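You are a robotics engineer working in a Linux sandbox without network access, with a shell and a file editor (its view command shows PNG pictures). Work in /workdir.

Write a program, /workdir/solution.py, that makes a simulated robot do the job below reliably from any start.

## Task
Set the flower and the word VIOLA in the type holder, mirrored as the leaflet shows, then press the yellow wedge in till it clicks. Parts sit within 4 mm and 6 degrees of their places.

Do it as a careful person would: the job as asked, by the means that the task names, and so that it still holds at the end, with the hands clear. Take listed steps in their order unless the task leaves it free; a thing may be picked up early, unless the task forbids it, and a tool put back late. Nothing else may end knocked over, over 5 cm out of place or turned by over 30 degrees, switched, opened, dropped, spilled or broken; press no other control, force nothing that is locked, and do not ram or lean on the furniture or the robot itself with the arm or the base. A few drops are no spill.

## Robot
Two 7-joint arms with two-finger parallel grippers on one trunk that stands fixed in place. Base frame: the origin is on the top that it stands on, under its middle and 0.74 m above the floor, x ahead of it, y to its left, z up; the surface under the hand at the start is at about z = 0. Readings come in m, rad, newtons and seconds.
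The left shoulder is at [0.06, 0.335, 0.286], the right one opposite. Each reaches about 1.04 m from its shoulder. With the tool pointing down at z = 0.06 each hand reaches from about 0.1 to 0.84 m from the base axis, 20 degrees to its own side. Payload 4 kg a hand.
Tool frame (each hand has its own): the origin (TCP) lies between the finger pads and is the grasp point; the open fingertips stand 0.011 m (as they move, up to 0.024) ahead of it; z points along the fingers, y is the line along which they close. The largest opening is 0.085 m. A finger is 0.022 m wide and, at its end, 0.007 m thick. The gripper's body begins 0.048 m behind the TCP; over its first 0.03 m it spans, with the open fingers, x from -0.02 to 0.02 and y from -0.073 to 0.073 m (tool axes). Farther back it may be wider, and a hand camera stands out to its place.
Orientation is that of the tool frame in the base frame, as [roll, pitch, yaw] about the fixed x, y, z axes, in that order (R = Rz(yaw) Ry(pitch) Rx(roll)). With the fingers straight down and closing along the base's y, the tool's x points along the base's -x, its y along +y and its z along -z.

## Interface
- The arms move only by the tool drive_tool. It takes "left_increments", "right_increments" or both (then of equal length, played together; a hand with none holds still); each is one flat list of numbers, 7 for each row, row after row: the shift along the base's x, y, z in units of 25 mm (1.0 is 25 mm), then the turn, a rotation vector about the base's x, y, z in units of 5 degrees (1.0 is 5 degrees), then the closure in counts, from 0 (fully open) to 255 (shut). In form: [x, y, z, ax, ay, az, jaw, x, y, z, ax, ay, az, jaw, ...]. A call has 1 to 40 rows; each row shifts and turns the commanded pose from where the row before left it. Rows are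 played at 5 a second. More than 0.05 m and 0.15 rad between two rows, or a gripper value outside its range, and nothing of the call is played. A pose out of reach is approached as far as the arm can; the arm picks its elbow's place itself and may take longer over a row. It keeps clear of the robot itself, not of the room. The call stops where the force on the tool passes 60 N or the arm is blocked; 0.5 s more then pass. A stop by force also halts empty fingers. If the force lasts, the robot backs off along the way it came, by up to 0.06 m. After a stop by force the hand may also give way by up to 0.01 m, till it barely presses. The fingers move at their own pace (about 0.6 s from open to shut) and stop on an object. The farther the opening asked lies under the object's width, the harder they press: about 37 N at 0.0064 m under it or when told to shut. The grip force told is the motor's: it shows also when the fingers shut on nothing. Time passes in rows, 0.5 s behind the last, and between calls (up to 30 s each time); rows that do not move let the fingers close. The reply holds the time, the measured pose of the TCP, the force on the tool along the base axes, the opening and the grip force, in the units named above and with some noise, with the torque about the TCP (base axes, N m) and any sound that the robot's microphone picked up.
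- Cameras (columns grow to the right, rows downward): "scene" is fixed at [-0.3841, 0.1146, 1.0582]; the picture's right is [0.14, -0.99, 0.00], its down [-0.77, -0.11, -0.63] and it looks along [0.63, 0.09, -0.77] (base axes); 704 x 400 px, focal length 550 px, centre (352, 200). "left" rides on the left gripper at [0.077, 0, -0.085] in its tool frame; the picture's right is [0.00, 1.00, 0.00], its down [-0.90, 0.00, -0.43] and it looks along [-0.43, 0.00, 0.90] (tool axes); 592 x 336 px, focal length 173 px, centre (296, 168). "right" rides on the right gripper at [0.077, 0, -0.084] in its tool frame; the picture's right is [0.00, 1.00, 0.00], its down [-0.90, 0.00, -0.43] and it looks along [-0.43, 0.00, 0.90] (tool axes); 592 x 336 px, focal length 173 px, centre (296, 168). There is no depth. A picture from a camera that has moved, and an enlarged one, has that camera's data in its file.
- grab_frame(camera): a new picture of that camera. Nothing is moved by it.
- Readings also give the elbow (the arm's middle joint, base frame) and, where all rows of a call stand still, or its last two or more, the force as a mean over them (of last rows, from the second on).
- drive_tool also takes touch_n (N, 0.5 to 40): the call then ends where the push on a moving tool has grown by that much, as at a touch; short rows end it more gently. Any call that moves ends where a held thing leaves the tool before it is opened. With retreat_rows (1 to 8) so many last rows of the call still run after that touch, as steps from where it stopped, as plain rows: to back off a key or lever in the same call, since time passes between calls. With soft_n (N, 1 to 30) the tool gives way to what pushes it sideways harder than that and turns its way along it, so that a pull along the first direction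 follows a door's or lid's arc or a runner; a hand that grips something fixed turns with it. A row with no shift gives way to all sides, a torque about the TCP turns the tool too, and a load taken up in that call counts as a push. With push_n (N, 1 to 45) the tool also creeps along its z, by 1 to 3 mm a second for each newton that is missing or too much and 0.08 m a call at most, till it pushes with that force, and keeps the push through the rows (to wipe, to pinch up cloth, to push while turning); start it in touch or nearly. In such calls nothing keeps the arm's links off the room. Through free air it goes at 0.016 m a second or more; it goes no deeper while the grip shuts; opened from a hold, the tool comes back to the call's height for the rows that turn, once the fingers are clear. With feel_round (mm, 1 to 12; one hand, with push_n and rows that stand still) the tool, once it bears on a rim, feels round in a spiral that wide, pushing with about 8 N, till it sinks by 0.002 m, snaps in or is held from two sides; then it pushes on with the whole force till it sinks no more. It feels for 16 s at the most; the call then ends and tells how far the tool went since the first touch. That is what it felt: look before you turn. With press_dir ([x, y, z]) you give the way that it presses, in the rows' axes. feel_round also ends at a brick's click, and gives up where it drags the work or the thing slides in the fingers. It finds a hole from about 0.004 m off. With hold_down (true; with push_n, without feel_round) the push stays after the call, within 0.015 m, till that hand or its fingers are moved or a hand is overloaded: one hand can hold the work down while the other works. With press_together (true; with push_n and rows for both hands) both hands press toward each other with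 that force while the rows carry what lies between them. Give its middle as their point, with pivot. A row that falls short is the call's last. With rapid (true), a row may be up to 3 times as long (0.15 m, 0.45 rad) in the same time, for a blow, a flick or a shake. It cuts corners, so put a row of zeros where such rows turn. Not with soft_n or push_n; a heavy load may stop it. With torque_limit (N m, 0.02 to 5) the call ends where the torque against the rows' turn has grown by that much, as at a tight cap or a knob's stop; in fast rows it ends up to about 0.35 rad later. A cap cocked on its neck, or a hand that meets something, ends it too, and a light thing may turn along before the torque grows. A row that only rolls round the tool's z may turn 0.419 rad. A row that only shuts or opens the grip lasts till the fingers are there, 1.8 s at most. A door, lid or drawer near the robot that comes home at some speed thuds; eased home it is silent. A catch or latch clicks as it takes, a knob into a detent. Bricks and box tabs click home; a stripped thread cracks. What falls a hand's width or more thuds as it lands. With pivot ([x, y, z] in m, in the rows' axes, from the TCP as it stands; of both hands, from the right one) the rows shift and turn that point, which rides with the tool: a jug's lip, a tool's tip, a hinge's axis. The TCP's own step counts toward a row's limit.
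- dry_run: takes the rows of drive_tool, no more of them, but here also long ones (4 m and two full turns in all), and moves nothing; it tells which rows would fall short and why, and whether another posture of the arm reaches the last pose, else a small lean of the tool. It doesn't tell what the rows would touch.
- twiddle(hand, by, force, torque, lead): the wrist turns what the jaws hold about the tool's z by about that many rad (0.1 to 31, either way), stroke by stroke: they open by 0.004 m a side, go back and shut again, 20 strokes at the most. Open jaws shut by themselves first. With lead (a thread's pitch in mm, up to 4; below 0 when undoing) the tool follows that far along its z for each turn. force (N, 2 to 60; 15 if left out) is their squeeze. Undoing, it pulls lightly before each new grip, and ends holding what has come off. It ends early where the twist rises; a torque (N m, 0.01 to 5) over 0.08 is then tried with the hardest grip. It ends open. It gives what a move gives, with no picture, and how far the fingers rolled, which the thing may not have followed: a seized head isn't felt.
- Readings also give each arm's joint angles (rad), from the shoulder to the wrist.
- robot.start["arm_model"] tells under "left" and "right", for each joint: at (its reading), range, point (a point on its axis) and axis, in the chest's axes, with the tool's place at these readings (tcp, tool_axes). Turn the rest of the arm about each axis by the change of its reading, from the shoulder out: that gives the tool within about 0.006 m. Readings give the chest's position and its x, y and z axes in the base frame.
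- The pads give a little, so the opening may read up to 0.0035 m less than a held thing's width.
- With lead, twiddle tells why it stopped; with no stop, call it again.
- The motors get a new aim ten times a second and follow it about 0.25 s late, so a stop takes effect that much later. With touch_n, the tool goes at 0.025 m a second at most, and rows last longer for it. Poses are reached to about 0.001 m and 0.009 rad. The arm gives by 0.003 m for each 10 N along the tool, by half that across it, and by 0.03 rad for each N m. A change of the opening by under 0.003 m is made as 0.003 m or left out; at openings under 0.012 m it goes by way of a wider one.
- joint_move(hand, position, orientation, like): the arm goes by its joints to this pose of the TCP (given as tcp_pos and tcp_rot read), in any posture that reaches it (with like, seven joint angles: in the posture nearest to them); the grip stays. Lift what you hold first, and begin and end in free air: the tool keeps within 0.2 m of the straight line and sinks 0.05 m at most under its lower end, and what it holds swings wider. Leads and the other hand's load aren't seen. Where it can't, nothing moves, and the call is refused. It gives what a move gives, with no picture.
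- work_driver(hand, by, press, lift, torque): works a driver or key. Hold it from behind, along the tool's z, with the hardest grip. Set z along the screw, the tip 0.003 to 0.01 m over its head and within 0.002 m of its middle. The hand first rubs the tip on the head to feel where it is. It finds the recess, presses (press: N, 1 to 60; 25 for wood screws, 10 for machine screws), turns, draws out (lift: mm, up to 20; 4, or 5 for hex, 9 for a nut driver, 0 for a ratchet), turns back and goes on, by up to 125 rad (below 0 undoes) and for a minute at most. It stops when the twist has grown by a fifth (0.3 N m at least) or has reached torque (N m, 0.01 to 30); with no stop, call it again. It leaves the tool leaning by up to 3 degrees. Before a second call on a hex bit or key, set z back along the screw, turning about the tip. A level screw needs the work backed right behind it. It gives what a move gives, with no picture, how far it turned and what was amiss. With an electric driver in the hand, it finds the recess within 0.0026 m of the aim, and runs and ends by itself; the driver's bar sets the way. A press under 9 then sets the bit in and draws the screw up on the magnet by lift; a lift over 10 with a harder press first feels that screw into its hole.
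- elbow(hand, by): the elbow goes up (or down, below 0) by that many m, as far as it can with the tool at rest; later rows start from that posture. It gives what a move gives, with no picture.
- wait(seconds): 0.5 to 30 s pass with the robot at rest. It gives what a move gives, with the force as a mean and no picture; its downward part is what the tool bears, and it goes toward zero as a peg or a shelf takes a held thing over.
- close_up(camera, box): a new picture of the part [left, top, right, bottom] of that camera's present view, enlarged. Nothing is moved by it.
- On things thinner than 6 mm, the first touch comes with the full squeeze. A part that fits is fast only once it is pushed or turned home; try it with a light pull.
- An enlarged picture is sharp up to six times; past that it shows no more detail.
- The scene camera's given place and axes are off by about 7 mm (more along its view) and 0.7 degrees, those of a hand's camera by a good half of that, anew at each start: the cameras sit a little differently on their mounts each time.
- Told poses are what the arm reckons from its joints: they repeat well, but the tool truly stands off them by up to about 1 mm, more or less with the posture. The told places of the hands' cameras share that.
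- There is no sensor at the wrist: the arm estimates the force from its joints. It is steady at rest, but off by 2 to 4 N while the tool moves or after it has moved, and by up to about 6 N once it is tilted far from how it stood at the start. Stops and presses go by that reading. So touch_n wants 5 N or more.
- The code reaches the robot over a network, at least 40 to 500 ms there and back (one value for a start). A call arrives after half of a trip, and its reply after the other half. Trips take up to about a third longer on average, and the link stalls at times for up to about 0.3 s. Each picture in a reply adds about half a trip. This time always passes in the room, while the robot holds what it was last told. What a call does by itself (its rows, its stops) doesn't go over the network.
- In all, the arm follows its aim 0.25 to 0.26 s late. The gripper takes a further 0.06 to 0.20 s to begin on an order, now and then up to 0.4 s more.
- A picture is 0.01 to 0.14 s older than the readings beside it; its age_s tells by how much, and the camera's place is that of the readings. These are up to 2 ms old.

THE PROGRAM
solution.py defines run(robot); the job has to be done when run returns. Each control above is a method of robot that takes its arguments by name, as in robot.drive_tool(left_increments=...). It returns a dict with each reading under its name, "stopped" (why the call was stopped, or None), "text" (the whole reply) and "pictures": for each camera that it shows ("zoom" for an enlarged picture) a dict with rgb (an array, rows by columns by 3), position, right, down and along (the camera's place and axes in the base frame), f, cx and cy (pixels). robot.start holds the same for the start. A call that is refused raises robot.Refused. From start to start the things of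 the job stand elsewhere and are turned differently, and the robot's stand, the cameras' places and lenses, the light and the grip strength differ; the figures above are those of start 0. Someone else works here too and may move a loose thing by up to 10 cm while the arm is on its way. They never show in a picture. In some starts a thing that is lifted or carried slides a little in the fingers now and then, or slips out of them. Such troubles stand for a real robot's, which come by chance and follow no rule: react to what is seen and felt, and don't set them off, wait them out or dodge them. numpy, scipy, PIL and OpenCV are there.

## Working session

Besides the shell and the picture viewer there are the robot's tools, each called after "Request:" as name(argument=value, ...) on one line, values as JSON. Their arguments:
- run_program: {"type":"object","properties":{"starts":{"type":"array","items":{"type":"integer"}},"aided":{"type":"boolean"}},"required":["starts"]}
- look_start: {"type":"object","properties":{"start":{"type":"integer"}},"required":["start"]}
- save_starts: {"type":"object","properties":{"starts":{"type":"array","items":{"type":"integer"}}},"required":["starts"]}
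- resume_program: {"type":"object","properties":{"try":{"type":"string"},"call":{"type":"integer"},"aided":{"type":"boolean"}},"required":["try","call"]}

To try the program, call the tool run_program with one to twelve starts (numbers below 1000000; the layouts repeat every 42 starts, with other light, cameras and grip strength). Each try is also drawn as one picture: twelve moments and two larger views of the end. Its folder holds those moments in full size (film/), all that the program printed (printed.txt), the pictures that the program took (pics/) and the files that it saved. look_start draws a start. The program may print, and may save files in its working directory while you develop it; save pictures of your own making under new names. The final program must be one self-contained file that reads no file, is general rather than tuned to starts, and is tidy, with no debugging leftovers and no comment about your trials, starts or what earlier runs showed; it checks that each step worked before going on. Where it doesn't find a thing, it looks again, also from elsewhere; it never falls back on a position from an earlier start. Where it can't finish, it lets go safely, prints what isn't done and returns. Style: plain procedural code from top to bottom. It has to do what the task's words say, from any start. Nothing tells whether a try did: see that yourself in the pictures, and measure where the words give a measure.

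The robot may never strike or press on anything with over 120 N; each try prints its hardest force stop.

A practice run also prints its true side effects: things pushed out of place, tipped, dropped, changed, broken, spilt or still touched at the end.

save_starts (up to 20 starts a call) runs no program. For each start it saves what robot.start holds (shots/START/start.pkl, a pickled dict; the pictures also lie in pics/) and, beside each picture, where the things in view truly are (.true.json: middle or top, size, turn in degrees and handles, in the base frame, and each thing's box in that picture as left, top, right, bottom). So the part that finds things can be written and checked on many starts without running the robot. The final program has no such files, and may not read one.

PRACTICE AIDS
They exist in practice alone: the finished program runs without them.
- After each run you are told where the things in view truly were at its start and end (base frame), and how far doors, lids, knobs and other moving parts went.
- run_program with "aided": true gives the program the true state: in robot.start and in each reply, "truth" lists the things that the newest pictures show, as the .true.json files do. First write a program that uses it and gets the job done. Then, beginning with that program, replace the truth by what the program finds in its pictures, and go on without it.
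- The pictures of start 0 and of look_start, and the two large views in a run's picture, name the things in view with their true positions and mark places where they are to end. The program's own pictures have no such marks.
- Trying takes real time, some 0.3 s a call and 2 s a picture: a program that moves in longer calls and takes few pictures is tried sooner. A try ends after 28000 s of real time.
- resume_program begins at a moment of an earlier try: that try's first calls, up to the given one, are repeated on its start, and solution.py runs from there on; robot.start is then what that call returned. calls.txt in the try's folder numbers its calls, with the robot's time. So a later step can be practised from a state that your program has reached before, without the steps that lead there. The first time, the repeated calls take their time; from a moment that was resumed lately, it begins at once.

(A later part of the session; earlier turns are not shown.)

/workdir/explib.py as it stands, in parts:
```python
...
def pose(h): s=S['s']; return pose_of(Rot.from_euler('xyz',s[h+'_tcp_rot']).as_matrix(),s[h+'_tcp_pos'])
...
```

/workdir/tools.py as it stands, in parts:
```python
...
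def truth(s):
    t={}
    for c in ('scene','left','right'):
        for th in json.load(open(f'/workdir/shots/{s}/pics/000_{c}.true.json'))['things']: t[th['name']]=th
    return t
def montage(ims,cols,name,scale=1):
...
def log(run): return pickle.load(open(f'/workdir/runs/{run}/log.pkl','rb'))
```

```bash
cd /workdir && cat src/c_cam.py src/x_survey.py src/z_dev.py; cat tools.py
```

```text
# ---------------------------------------------------------------- the cameras

def look(hand, box=None):
    """A picture of a hand's camera, whole or enlarged, with the poses of the camera and of the tool."""
    if box is None:
        picture = JOB.robot.grab_frame(camera=hand)['pictures'][hand]
    else:
        picture = JOB.robot.close_up(camera=hand, box=[round(float(edge)) for edge in box])['pictures']['zoom']
    axes = np.column_stack([picture['right'], picture['down'], picture['along']])
    tool = pose_of(Rotation.from_matrix(axes @ MOUNT[:3, :3].T).as_matrix(), JOB.reading[hand + '_tcp_pos'])
    return SimpleNamespace(hand=hand, rgb=picture['rgb'], tool=tool, pose=tool @ JOB.mounts[hand], f=picture['f'],
                           centre=np.array([picture['cx'], picture['cy']]))


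def look_at(hand, point, width):
    """A picture enlarged so that it spans about this width at the point."""
    lens = JOB.robot.start['pictures'][hand]
    size = np.array(lens['rgb'].shape[1::-1])
    seen = apply(np.linalg.inv(tool_pose(hand) @ JOB.mounts[hand]), point)[0]
    half = size / 2 * np.clip(lens['f'] * width * np.linalg.norm(seen) / seen[2] ** 2 / size[0], 1 / 6, 1)
    middle = np.clip([lens['cx'], lens['cy']] + lens['f'] * seen[:2] / seen[2], half, size - half)
    return look(hand, [*(middle - half), *(middle + half)])


def project(view, points):
    seen = (points - view.pose[:3, 3]) @ view.pose[:3, :3]
    return view.centre + view.f * seen[..., :2] / np.maximum(seen[..., 2:], 1e-3)


def on_plane(view, pixel, point, normal=UP):
    """Where the ray through a pixel meets the plane through a point."""
    eye, ray = view.pose[:3, 3], view.pose[:3, :3] @ np.append(pixel - view.centre, view.f)
    return eye + ray * ((point - eye) @ normal) / (ray @ normal)


def pixel_size(view, point):
    return (point - view.pose[:3, 3]) @ view.pose[:3, 2] / view.f


def sample(image, pixels):
    """The image's values at these pixels, and 0 outside it."""
    values = [ndimage.map_coordinates(layer, [pixels[..., 1] - 0.5, pixels[..., 0] - 0.5], order=1)
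              for layer in np.atleast_3d(np.float32(image)).transpose(2, 0, 1)]
    return np.stack(values, -1) if image.ndim == 3 else values[0]


def pieces(start, end, count):
    """An edge cut into short pieces, without its very ends."""
    points = start + np.subtract(end, start) * np.linspace(0.14, 0.86, count + 1)[:, None]
    return np.stack([points[:-1], points[1:]], 1)


def normals_of(ends):
    along = ends[..., 1, :] - ends[..., 0, :]
    return along[..., ::-1] * [-1, 1] / (np.linalg.norm(along, axis=-1, keepdims=True) + 1e-9)


def best_on_edges(view, edges, poses, blur):
    """Of many poses, the one that lays the edges best on the picture's."""
    grey = cv2.GaussianBlur(np.sqrt(np.float32(view.rgb).mean(2)), (0, 0), blur)
    slopes = np.dstack([cv2.Sobel(grey, -1, 1, 0), cv2.Sobel(grey, -1, 0, 1)]) * blur
    ends = project(view, apply(poses, edges.reshape(-1, 3))).reshape(len(poses), -1, 2, 2)
    across = np.abs((sample(slopes, ends.mean(2)) * normals_of(ends)).sum(2))
    return poses[np.minimum(across, 3).sum(1).argmax()]


def find_edges(view, ends, reach):
    """For each piece of an edge, the strongest edge of the picture beside it, and how clear that is."""
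    normals, across = normals_of(ends), np.arange(-reach - 2.5, reach + 2.6, 0.5)
    pixels = np.linspace(ends[:, 0], ends[:, 1], 12, axis=1)[:, :, None] + normals[:, None, None] * across[:, None]
    inside = ((pixels > 1) & (pixels < np.array(view.rgb.shape[1::-1]) - 1)).all((1, 2, 3))
    profile = sample(np.sqrt(np.float32(view.rgb)), pixels).mean(1)
    slope = np.linalg.norm(ndimage.gaussian_filter1d(profile, 2, axis=1, order=1), axis=2)
    peak = slope[:, 5:-5].argmax(1) + 5
    before, top, after = (slope[np.arange(len(ends)), peak + i] for i in (-1, 0, 1))
    clear = inside & (top >= before) & (top >= after) & (top > 0.04)
    offset = across[peak] + np.where(clear, 0.25 * (before - after) / (before - 2 * top + after - 1e-9), 0)
    return ends.mean(1) + normals * offset[:, None], normals, clear * np.minimum(top / 0.2, 1), inside


def fit_edges(view, edges, pose, spread, reach):
    """Move a pose, within its spread (shift and turn, own axes), till the edges lie on the picture's.

    The edges are sought up to reach (pixels) away. Also tells what share of those in view were found.
    """
    offset, middles, spread = np.zeros(6), edges.mean(1), np.maximum(spread, 1e-6)
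    for reach in np.geomspace(max(reach, 2), 2, 5):
        found, normals, clear, inside = find_edges(view, project(view, apply(pose @ twist(offset), edges)), reach)
        for _ in range(3):
            trials = pose @ np.array([twist(offset + change) for change in 1e-5 * np.eye(7, 6, -1)])
            misses = ((project(view, apply(trials, middles)) - found) * normals).sum(2)
            miss, slopes = misses[0], (misses[1:] - misses[0]) / 1e-5
            weights = 4 * clear / (1 + (miss / (0.3 * reach)) ** 2)
            offset -= np.linalg.solve(slopes * weights @ slopes.T + np.diag(spread ** -2),
                                      slopes @ (weights * miss) + offset / spread ** 2)
    return pose @ twist(offset), ((clear > 0) & (np.abs(miss) < 1.2)).sum() / max(inside.sum(), 1)


def pad_edges():
    """The edges of the open finger pads and of the palm, in the tool frame."""
    edges = [((11, 44.6, -25.4), (11, 44.6, 9.1), 5), ((11, 49.85, -25.4), (11, 49.85, 9.1), 5),
             ((11, 44.6, -25.4), (11, 49.85, -25.4), 1), ((11, 44.6, 9.06), (11, 49.85, 9.06), 1),
             ((-9.95, 42.6, -25.4), (-9.95, 42.6, 7), 5), ((-8, 42.6, 11.17), (8, 42.6, 11.17), 2),
             ((9.21, 9, -47.21), (9.21, 14.5, -47.21), 2)]
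    one_side = np.concatenate([pieces(*edge) for edge in edges]) * MM
    return np.concatenate([one_side, one_side * [1, -1, 1]])


def calibrate(hand):
    """Find how a camera truly sits on its mount, from where it sees the open fingers."""
    view = look(hand, (160, 182, 432, 336))
    edges, steps = apply(np.linalg.inv(MOUNT), pad_edges()), np.arange(-12, 12.1, 0.8) * MM
    rough = best_on_edges(view, edges, view.pose @ pose_of(position=grid(steps, steps, steps).reshape(-1, 3)), 2)
    pose, share = fit_edges(view, edges, rough, np.array([4, 4, 4, 7, 7, 7]) * MM, 5)
    if share > 0.7:
        JOB.mounts[hand] = MOUNT @ between(pose, view.pose)
    return share > 0.7


def run(robot):
    JOB.robot=robot; JOB.arms={h:read_arm(robot.start['arm_model'][h],robot.start['chest position']) for h in HANDS}
    JOB.closure=dict.fromkeys(HANDS,0); JOB.mounts=dict.fromkeys(HANDS,MOUNT); JOB.to_wall=np.ones(CELLS); JOB.to_tall=-np.ones(CELLS)
    take_reading(robot.start)
    for h in HANDS: rise(h,0.36)
    for h in HANDS+HANDS: park(h)
    for h in HANDS:
        calibrate(h); look(h)
        travel(h,LOOKOUTS[0]); look(h); look(h,(148,0,444,168)); look(h,(148,160,444,328))
        for t in list(_TR.values())+robot.start['truth']:
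            c=np.array(t['centre'])
            if (c[1]>0)==(h=='left') and t['name'] not in SEEN and ('block' in t['name'] or 'wedge' in t['name'] or 'holder' in t['name']):
                SEEN.add(t['name']); look_at(h,c,0.36 if 'holder' in t['name'] else 0.13).what=t['name']
        park(h)
SEEN=set()

# ================= DEV ONLY
import pickle as _pk, time as _tm
_LOG=[]; _OUT=None
def dbg(*a):
    if _OUT: print('%6.1f'%JOB.reading['t'],*a,file=_OUT,flush=True)
def _wrap(name,show=None):
    f=globals()[name]
    def g(*a,**k):
        t=_tm.process_time(); r=f(*a,**k)
        if show:
            try: dbg(name,show(r,*a,**k),'cpu %.1f'%(_tm.process_time()-t) if _tm.process_time()-t>1 else '')
            except Exception as e: dbg(name,'dbgerr',repr(e))
        return r
    globals()[name]=g
def _ps(T):
    if T is None: return None
    return '(%.1f %.1f %.1f|%.1f %.1f %.1f)'%(*(T[:3,3]*1000),*Rotation.from_matrix(T[:3,:3]).as_euler('xyz',degrees=True))
def _look(r,hand,box=None):
    r.truth=_TR.copy(); r.t=JOB.reading['t']; r.gap=gap_of(hand); r.name='%d%s'%(len(_LOG),hand[0]); r.ctx={k:_pk.loads(_pk.dumps(getattr(JOB,k,None))) for k in ('places','holder','seated')}; _LOG.append(r); return r.name
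_TR={}
class _Rob:
    def __init__(s,r): s._r=r
    def __getattr__(s,n):
        f=getattr(s._r,n)
        if n in('start','Refused'): return f
        def g(**k):
            try: r=f(**k)
            except s._r.Refused as e: dbg('REFUSED',n,e); raise
            if 'truth' in r and r.get('pictures'): _TR.clear(); _TR.update({t['name']:t for t in r['truth']})
            ex=[l[:170] for l in r['text'].split('\n') if 'joints allow' not in l and 'times; it has' not in l and 'every row is' not in l and 'changed by as much' not in l and l and not l.startswith(('left_','right_','t:','chest','truth'))]
            if ex: dbg('   TEXT',n,ex)
            if n=='joint_move':
                dq=np.array(r[k['hand']+'_joint angles'])-k['like']
                if np.abs(dq).max()>0.15: dbg('   DQ',dq.round(2))
            return r
        return g
_wrap('look',_look)
_wrap('drive',lambda r,h,goal,*a,**k:(h[0],_ps(goal),'err',((tool_pose(h)-goal)[:3,3]*1000).round(1).tolist(),'F',JOB.reading[h+'_contact_force'],'gap',gap_of(h),'STOP' if JOB.reading['stopped'] else '',k))
_wrap('travel',lambda r,h,q:(h[0],r,q.round(2).tolist(),_ps(tool_pose(h))))
_wrap('route',lambda r,h,q:None if r is None else len(r))
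_wrap('calibrate',lambda r,h:(h,r,_ps(between(MOUNT,JOB.mounts[h]))))
exec(globals().get('_EXTRA',''))
_run=run
def run(robot):
    global _OUT
    _OUT=open('out.txt','w')
    try: _run(_Rob(robot))
    finally: _pk.dump((_LOG,robot.start,{k:v for k,v in vars(JOB).items() if k!='robot'}),open('log.pkl','wb'))
import pickle, json, numpy as np, cv2
from PIL import Image
def load(s): return pickle.load(open(f'/workdir/shots/{s}/start.pkl','rb'))
def truth(s):
    t={}
    for c in ('scene','left','right'):
        for th in json.load(open(f'/workdir/shots/{s}/pics/000_{c}.true.json'))['things']: t[th['name']]=th
    return t
def montage(ims,cols,name,scale=1):
    h=max(i.shape[0] for i in ims); w=max(i.shape[1] for i in ims)
    rows=(len(ims)+cols-1)//cols
    M=np.zeros((rows*h,cols*w,3),np.uint8)
    for k,i in enumerate(ims):
        if i.ndim==2: i=np.dstack([i]*3)
        M[(k//cols)*h:(k//cols)*h+i.shape[0],(k%cols)*w:(k%cols)*w+i.shape[1]]=i
    if scale!=1: M=cv2.resize(M,None,fx=scale,fy=scale,interpolation=cv2.INTER_AREA if scale<1 else cv2.INTER_CUBIC)
    Image.fromarray(M).save(name)
import glob,os
def pics(run,pat='*'):
    out=[]
    for f in sorted(glob.glob(f'/workdir/runs/{run}/pics/{pat}.png')):
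        d=json.load(open(f[:-4]+'.json')); d={k:(np.array(v) if isinstance(v,list) else v) for k,v in d.items()}
        d['rgb']=np.array(Image.open(f).convert('RGB')); d['name']=os.path.basename(f)[:-4]; out.append(d)
    return out
def label(p,gain=1):
    im=np.clip(p['rgb']*float(gain),0,255).astype(np.uint8).copy(); cv2.putText(im,p['name'],(3,14),0,0.5,(255,255,0),1); return im
def proj(p,X):
    v=np.asarray(X,float)-p['position']; z=v@p['along']
    return np.stack([p['cx']+p['f']*(v@p['right'])/z,p['cy']+p['f']*(v@p['down'])/z],-1)
def ray(p,u,v):
    d=p['along']+p['right']*(u-p['cx'])/p['f']+p['down']*(v-p['cy'])/p['f']; return d/np.linalg.norm(d)
def rect(p,c,yaw,z,hx,hy,res,grid=True,gain=1.5):
    xs=np.arange(-hx,hx,res); ys=np.arange(hy,-hy,-res); X,Y=np.meshgrid(xs,ys)
    ca,sa=np.cos(yaw),np.sin(yaw)
    W=np.stack([c[0]+ca*X-sa*Y,c[1]+sa*X+ca*Y,0*X+z],-1)
    uv=proj(p,W).astype(np.float32)-0.5
    im=np.clip(cv2.remap(p['rgb'],uv[...,0],uv[...,1],cv2.INTER_CUBIC)*float(gain),0,255).astype(np.uint8)
    if grid:
        for g in np.arange(-30,31)*0.01:
            if abs(g)<hx: cv2.line(im,(int(round((g+hx)/res)),0),(int(round((g+hx)/res)),8),(255,0,255),1); cv2.putText(im,f'{g*1000:.0f}',(int((g+hx)/res)-8,20),0,0.35,(255,255,255),1)
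            if abs(g)<hy: cv2.line(im,(0,int(round((hy-g)/res))),(8,int(round((hy-g)/res))),(255,0,255),1); cv2.putText(im,f'{g*1000:.0f}',(10,int((hy-g)/res)+4),0,0.35,(255,255,255),1)
    return im
def log(run): return pickle.load(open(f'/workdir/runs/{run}/log.pkl','rb'))
```

```bash
cd /workdir && cat runs/013_start0/out.txt; for s in 1 4 7 9 10 11 12 24 25 28 29; do echo == $s; grep -E 'calibrate|REFUSED|DQ|TEXT|False' runs/013_start$s/out.txt | cut -c1-200; done
```

```text
   1.0 drive ('l', '(372.0 504.4 360.0|180.0 -0.1 -179.9)', 'err', [0.1, 0.0, 0.5], 'F', [0.0, -0.6, -1.6], 'gap', 0.0852, '', {}) 
   2.1 drive ('r', '(373.6 44.5 360.0|180.0 -0.1 180.0)', 'err', [0.2, -0.9, 1.0], 'F', [-0.4, -1.3, 0.6], 'gap', 0.0852, '', {}) 
   2.1 route 1 
  10.3 travel ('l', True, [0.0, -0.3, 0.0, 1.2, 0.0, 1.7, 0.0], '(341.2 329.2 618.2|179.9 -31.2 0.1)') 
  10.3 route 1 
  17.7 travel ('r', True, [0.0, -0.3, 0.0, 1.2, 0.0, 1.7, 0.0], '(341.3 -329.0 618.5|-179.9 -30.9 -0.2)') 
  17.7 look 0l 
  17.7 calibrate ('left', np.True_, '(-3.4 -1.6 -1.8|0.1 -0.2 -0.2)') 
  17.7    TEXT grab_frame ['taken']
  17.7 look 1l 
  17.7 route 1 
  19.6 travel ('l', True, [0.0, -0.1, 0.0, 1.35, 0.0, 1.9, 0.0], '(313.6 329.2 493.6|-180.0 0.5 0.0)') 
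  19.6    TEXT grab_frame ['taken']
  19.6 look 2l 
  19.6 look 3l 
  19.6 look 4l 
  19.6 look 5l 
  19.6 look 6l 
  19.6 look 7l 
  19.6 look 8l 
  19.6 look 9l 
  19.6 look 10l 
  19.6 look 11l 
  19.6 look 12l 
  19.6 look 13l 
  19.6 look 14l 
  19.6 look 15r 
  19.6 calibrate ('right', np.True_, '(3.3 1.9 3.8|0.4 0.0 0.1)') 
  19.6    TEXT grab_frame ['taken']
  19.6 look 16r 
  19.6 route 1 
  23.3 travel ('r', True, [0.0, -0.1, 0.0, 1.35, 0.0, 1.9, 0.0], '(312.9 -328.4 493.9|-179.9 0.3 -0.1)') 
  23.3    TEXT grab_frame ['taken']
  23.3 look 17r 
  23.3 look 18r 
  23.3 look 19r 
== 1
  18.6 calibrate ('left', np.True_, '(2.2 -1.5 -3.1|0.1 -0.1 -0.1)') 
  18.6    TEXT grab_frame ['taken']
  22.1    TEXT grab_frame ['taken']
  22.1 calibrate ('right', np.True_, '(-0.3 -0.3 0.6|0.1 0.1 -0.3)') 
  22.1    TEXT grab_frame ['taken']
  33.6    TEXT grab_frame ['taken']
== 4
  17.4 calibrate ('left', np.True_, '(4.2 2.2 2.5|0.4 -0.1 -0.1)') 
  17.4    TEXT grab_frame ['taken']
  19.9    TEXT grab_frame ['taken']
  19.9 calibrate ('right', np.True_, '(-1.4 -5.1 0.4|-0.0 0.0 -0.2)') 
  19.9    TEXT grab_frame ['taken']
  25.5    TEXT grab_frame ['taken']
== 7
  18.9 calibrate ('left', np.True_, '(0.2 -1.8 -4.2|-0.0 0.2 -0.0)') 
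  18.9    TEXT grab_frame ['taken']
  21.5    TEXT grab_frame ['taken']
  21.5 calibrate ('right', np.True_, '(-0.6 -2.5 0.2|0.0 0.2 -0.0)') 
  21.5    TEXT grab_frame ['taken']
  27.6    TEXT grab_frame ['taken']
== 9
  19.9 calibrate ('left', np.True_, '(-8.5 -2.1 8.8|0.2 0.0 0.1)') 
  19.9    TEXT grab_frame ['taken']
  22.8    TEXT grab_frame ['taken']
  22.8 calibrate ('right', np.True_, '(3.8 -2.5 -1.6|-0.1 -0.2 0.0)') 
  22.8    TEXT grab_frame ['taken']
  29.7    TEXT grab_frame ['taken']
== 10
  18.0 calibrate ('left', np.True_, '(-2.5 -0.0 2.8|-0.0 0.1 -0.6)') 
  18.0    TEXT grab_frame ['taken']
  20.4    TEXT grab_frame ['taken']
  20.4 calibrate ('right', np.True_, '(-2.9 -0.3 2.6|-0.1 -0.2 0.0)') 
  20.4    TEXT grab_frame ['taken']
  25.3    TEXT grab_frame ['taken']
== 11
  18.2 calibrate ('left', np.True_, '(-4.3 -1.3 -2.5|0.1 0.3 -0.2)') 
  18.2    TEXT grab_frame ['taken']
  20.9    TEXT grab_frame ['taken']
  20.9 calibrate ('right', np.True_, '(2.7 -2.3 0.5|-0.3 -0.0 0.1)') 
  20.9    TEXT grab_frame ['taken']
  28.1    TEXT grab_frame ['taken']
== 12
  18.9 calibrate ('left', np.True_, '(2.0 -5.4 -4.3|0.3 -0.3 -0.3)') 
  18.9    TEXT grab_frame ['taken']
  21.0    TEXT grab_frame ['taken']
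  21.0 calibrate ('right', np.True_, '(2.5 -0.7 9.3|-0.2 0.2 0.2)') 
  21.0    TEXT grab_frame ['taken']
  24.6    TEXT grab_frame ['taken']
== 24
  17.7 calibrate ('left', np.True_, '(-2.9 -0.5 -1.0|0.6 -0.0 -0.3)') 
  17.7    TEXT grab_frame ['taken']
  19.9    TEXT grab_frame ['taken']
  19.9 calibrate ('right', np.True_, '(-2.5 -3.0 -0.5|0.2 0.1 0.1)') 
  19.9    TEXT grab_frame ['taken']
  23.8    TEXT grab_frame ['taken']
== 25
  19.2 calibrate ('left', np.True_, '(2.3 4.6 4.6|0.3 0.0 0.1)') 
  19.2    TEXT grab_frame ['taken']
  21.2    TEXT grab_frame ['taken']
  21.2 calibrate ('right', np.True_, '(1.3 -5.2 -9.5|0.1 -0.1 0.3)') 
  21.2    TEXT grab_frame ['taken']
  23.8    TEXT grab_frame ['taken']
== 28
  18.5 calibrate ('left', np.True_, '(-2.8 -2.6 9.9|-0.2 0.0 -0.1)') 
  18.5    TEXT grab_frame ['taken']
  21.6    TEXT grab_frame ['taken']
  21.6 calibrate ('right', np.True_, '(1.4 -4.4 7.5|-0.2 -0.3 0.1)') 
  21.6    TEXT grab_frame ['taken']
  30.2    TEXT grab_frame ['taken']
== 29
   3.0    DQ [ 0.22 -0.01  0.21  0.    0.01  0.   -0.01]
  20.7 calibrate ('left', np.True_, '(2.2 -2.8 6.3|-0.2 -0.2 0.0)') 
  20.7    TEXT grab_frame ['taken']
  24.3    TEXT grab_frame ['taken']
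  24.3 calibrate ('right', np.True_, '(5.0 -4.9 11.3|-0.4 -0.1 -0.2)') 
  24.3    TEXT grab_frame ['taken']
  36.6    TEXT grab_frame ['taken']
```

```bash
cd /workdir && python3 -c "
from tools import *
L,st,J=log('013_start0')
for v in L: print(v.name,v.rgb.shape,round(v.f),getattr(v,'what',''),v.pose[:3,3].round(3),v.pose[:3,2].round(2))
for k,t in truth(0).items(): print(k,{a:b for a,b in t.items() if a not in('name','box')})
ims=[]
for s in (0,1,4,7,9,10):
    L,st,J=log(f'013_start{s}')
    for v in L:
        if v.f<200 and len(ims)<24: ims.append(v.rgb)
montage(ims[:12],3,'m.png')
"
```

```text
0l (336, 592, 3) 376  [0.363 0.329 0.731] [ 0.1 -0.  -1. ]
1l (336, 592, 3) 173  [0.365 0.333 0.733] [ 0.1   0.   -0.99]
2l (336, 592, 3) 173  [0.393 0.333 0.579] [-0.44  0.   -0.9 ]
3l (336, 592, 3) 345  [0.393 0.333 0.579] [-0.44  0.   -0.9 ]
4l (336, 592, 3) 345  [0.393 0.333 0.579] [-0.44  0.   -0.9 ]
5l (336, 592, 3) 841 type holder [0.393 0.333 0.579] [-0.44  0.   -0.9 ]
6l (336, 592, 3) 1032 flower block [0.393 0.333 0.579] [-0.44  0.   -0.9 ]
7l (336, 592, 3) 1032 letter v block [0.393 0.333 0.579] [-0.43  0.   -0.9 ]
8l (336, 592, 3) 1032 letter i block [0.393 0.333 0.579] [-0.43  0.   -0.9 ]
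9l (336, 592, 3) 1032 letter o block [0.393 0.333 0.579] [-0.43  0.   -0.9 ]
10l (336, 592, 3) 1036 letter l block [0.393 0.333 0.579] [-0.43  0.   -0.9 ]
11l (336, 592, 3) 1036 letter a block [0.393 0.333 0.579] [-0.43  0.   -0.9 ]
12l (336, 592, 3) 1036 yellow wedge [0.393 0.333 0.579] [-0.43  0.   -0.9 ]
13l (336, 592, 3) 1032 letter t block [0.393 0.333 0.579] [-0.43  0.   -0.9 ]
14l (336, 592, 3) 1032 letter f block [0.393 0.333 0.579] [-0.43  0.   -0.9 ]
15r (336, 592, 3) 376  [ 0.364 -0.329  0.731] [ 0.1  0.  -1. ]
16r (336, 592, 3) 173  [ 0.362 -0.333  0.727] [ 0.1   0.   -0.99]
17r (336, 592, 3) 173  [ 0.387 -0.332  0.576] [-0.43  0.   -0.9 ]
18r (336, 592, 3) 345  [ 0.387 -0.332  0.576] [-0.43  0.   -0.9 ]
19r (336, 592, 3) 345  [ 0.387 -0.332  0.576] [-0.43  0.   -0.9 ]
type holder {'centre': [0.308, 0.234, 0.014], 'size': [0.2, 0.072, 0.027], 'yaw': -132.0, 'tilt': 0, 'foot_top_z': [0.0, 0.027]}
flower block {'centre': [0.416, 0.234, 0.013], 'size': [0.022, 0.028, 0.027], 'yaw': 175.0, 'tilt': 0, 'foot_top_z': [0.0, 0.027]}
letter v block {'centre': [0.363, 0.163, 0.013], 'size': [0.021, 0.028, 0.027], 'yaw': 55.0, 'tilt': 0, 'foot_top_z': [0.0, 0.027]}
letter i block {'centre': [0.286, 0.096, 0.013], 'size': [0.012, 0.028, 0.027], 'yaw': -150.0, 'tilt': 0, 'foot_top_z': [0.0, 0.027]}
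letter o block {'centre': [0.461, 0.166, 0.013], 'size': [0.023, 0.028, 0.027], 'yaw': 60.0, 'tilt': 0, 'foot_top_z': [0.0, 0.027]}
letter l block {'centre': [0.185, 0.266, 0.013], 'size': [0.017, 0.028, 0.027], 'yaw': 13.0, 'tilt': 0, 'foot_top_z': [0.0, 0.027]}
letter a block {'centre': [0.21, 0.057, 0.013], 'size': [0.022, 0.028, 0.027], 'yaw': -108.0, 'tilt': 0, 'foot_top_z': [0.0, 0.027]}
yellow wedge {'centre': [0.374, 0.421, 0.008], 'size': [0.016, 0.028, 0.03], 'yaw': -67.0, 'tilt': 90, 'foot_top_z': [0.0, 0.016]}
leaflet {'centre': [0.567, 0.051, 0.133], 'size': [0.42, 0.193, 0.265], 'yaw': -140.0, 'tilt': 0, 'foot_top_z': [0.0, 0.265]}
letter t block {'centre': [0.437, 0.397, 0.013], 'size': [0.019, 0.028, 0.027], 'yaw': -131.0, 'tilt': 0, 'foot_top_z': [0.0, 0.027]}
letter f block {'centre': [0.14, 0.1, 0.013], 'size': [0.016, 0.028, 0.027], 'yaw': -141.0, 'tilt': 0, 'foot_top_z': [0.0, 0.027]}
```

View /workdir/m.png

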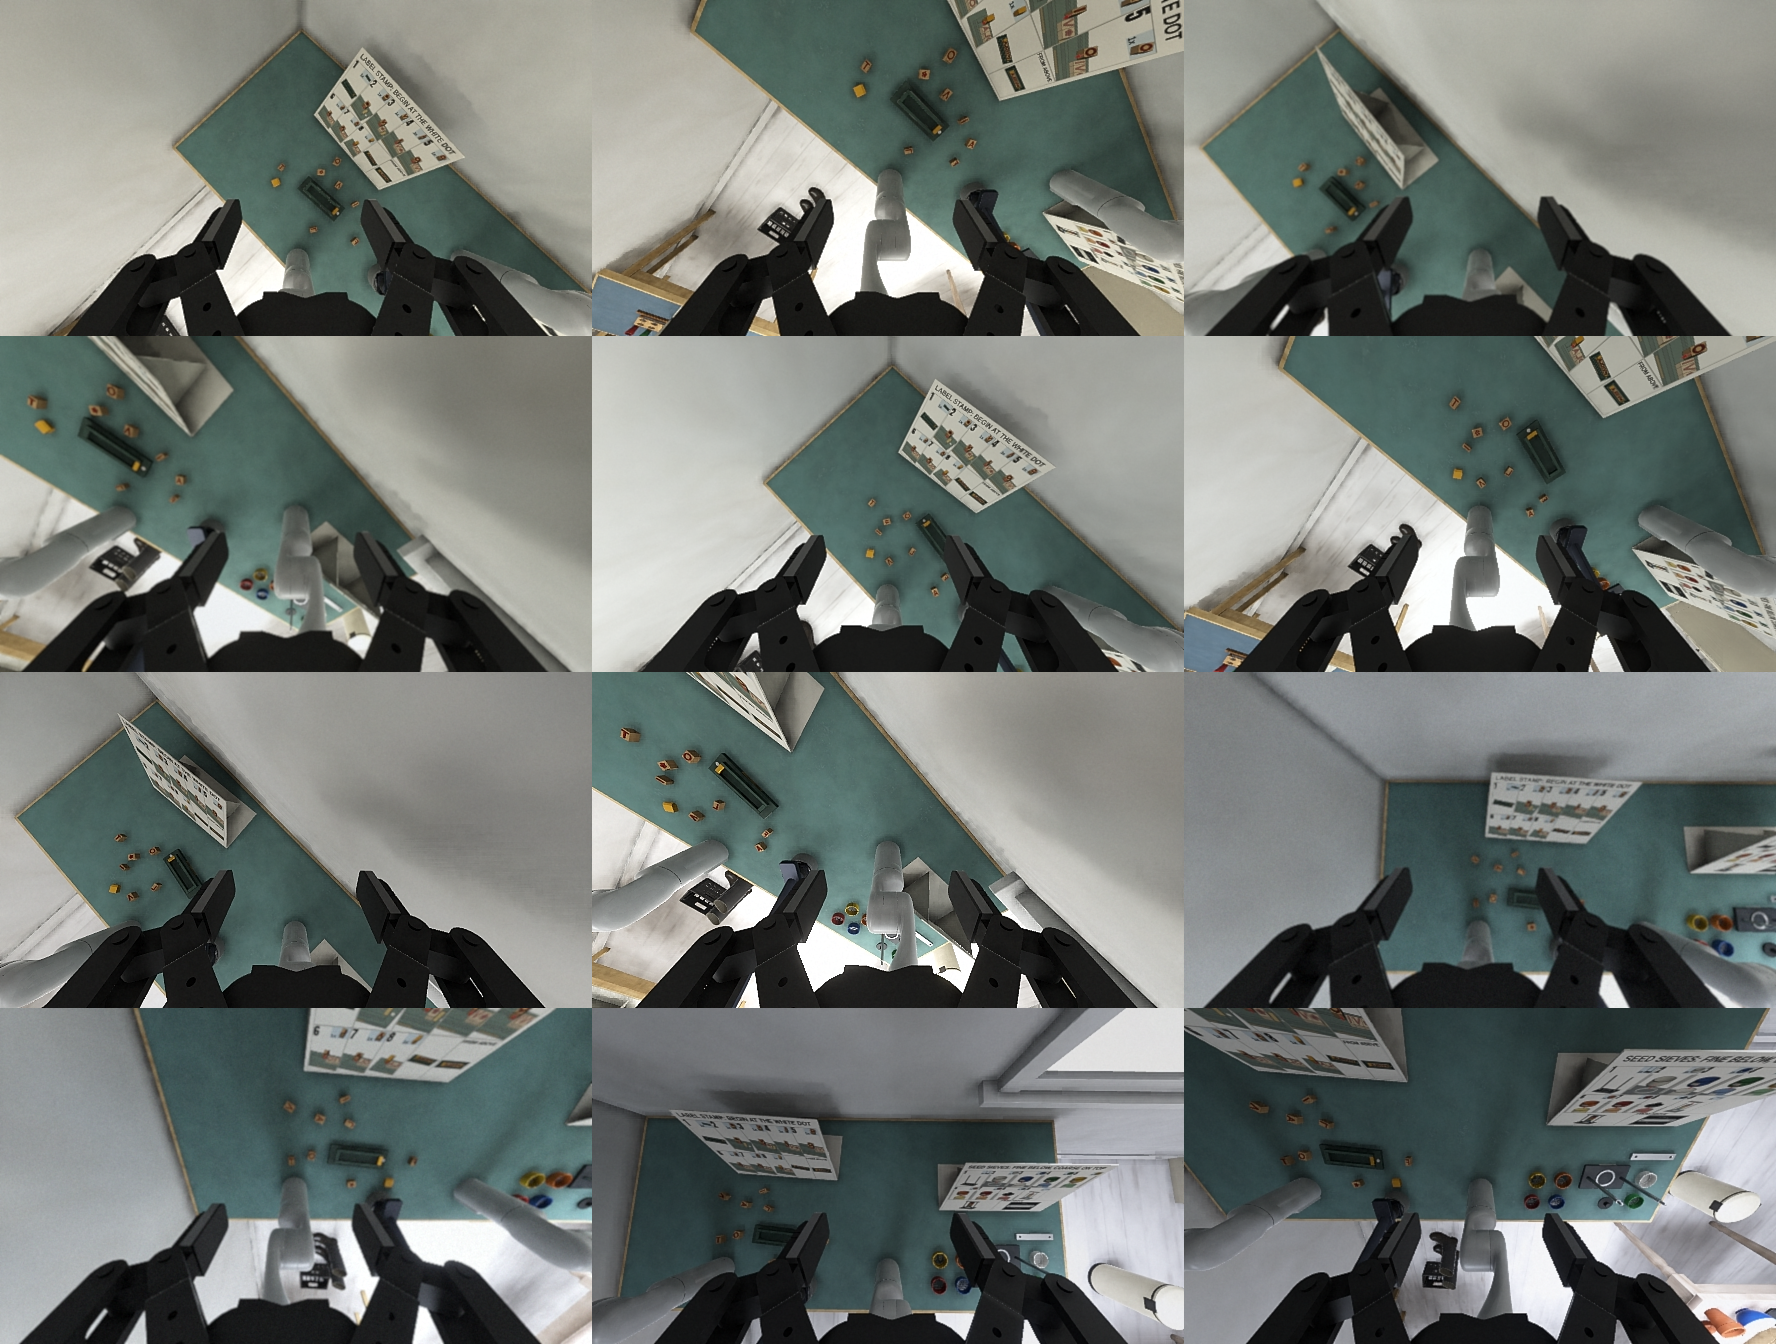

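```bash
cd /workdir && python3 -c "
from tools import *
ims=[]
for s in (0,1,4,7,9,10,11,12,24,25,28,29):
    L,st,J=log(f'013_start{s}')
    r=[v for v in L if hasattr(v,'what') and 'holder' not in v.what]
    for v in r[:9]: 
        ims.append(np.clip(v.rgb[68:268,196:396]*1.3,0,255).astype(np.uint8))
    for _ in range(9-len(r)): ims.append(np.zeros((200,200,3),np.uint8))
montage(ims,9,'m.png',0.75)
ims=[]
for s in (0,1,4,7,9,10,11,12,24,25,28,29):
    L,st,J=log(f'013_start{s}')
    ims+=[v.rgb for v in L if hasattr(v,'what') and 'holder' in v.what]
montage(ims,3,'m2.png')
"
```

```text
(no output)
```

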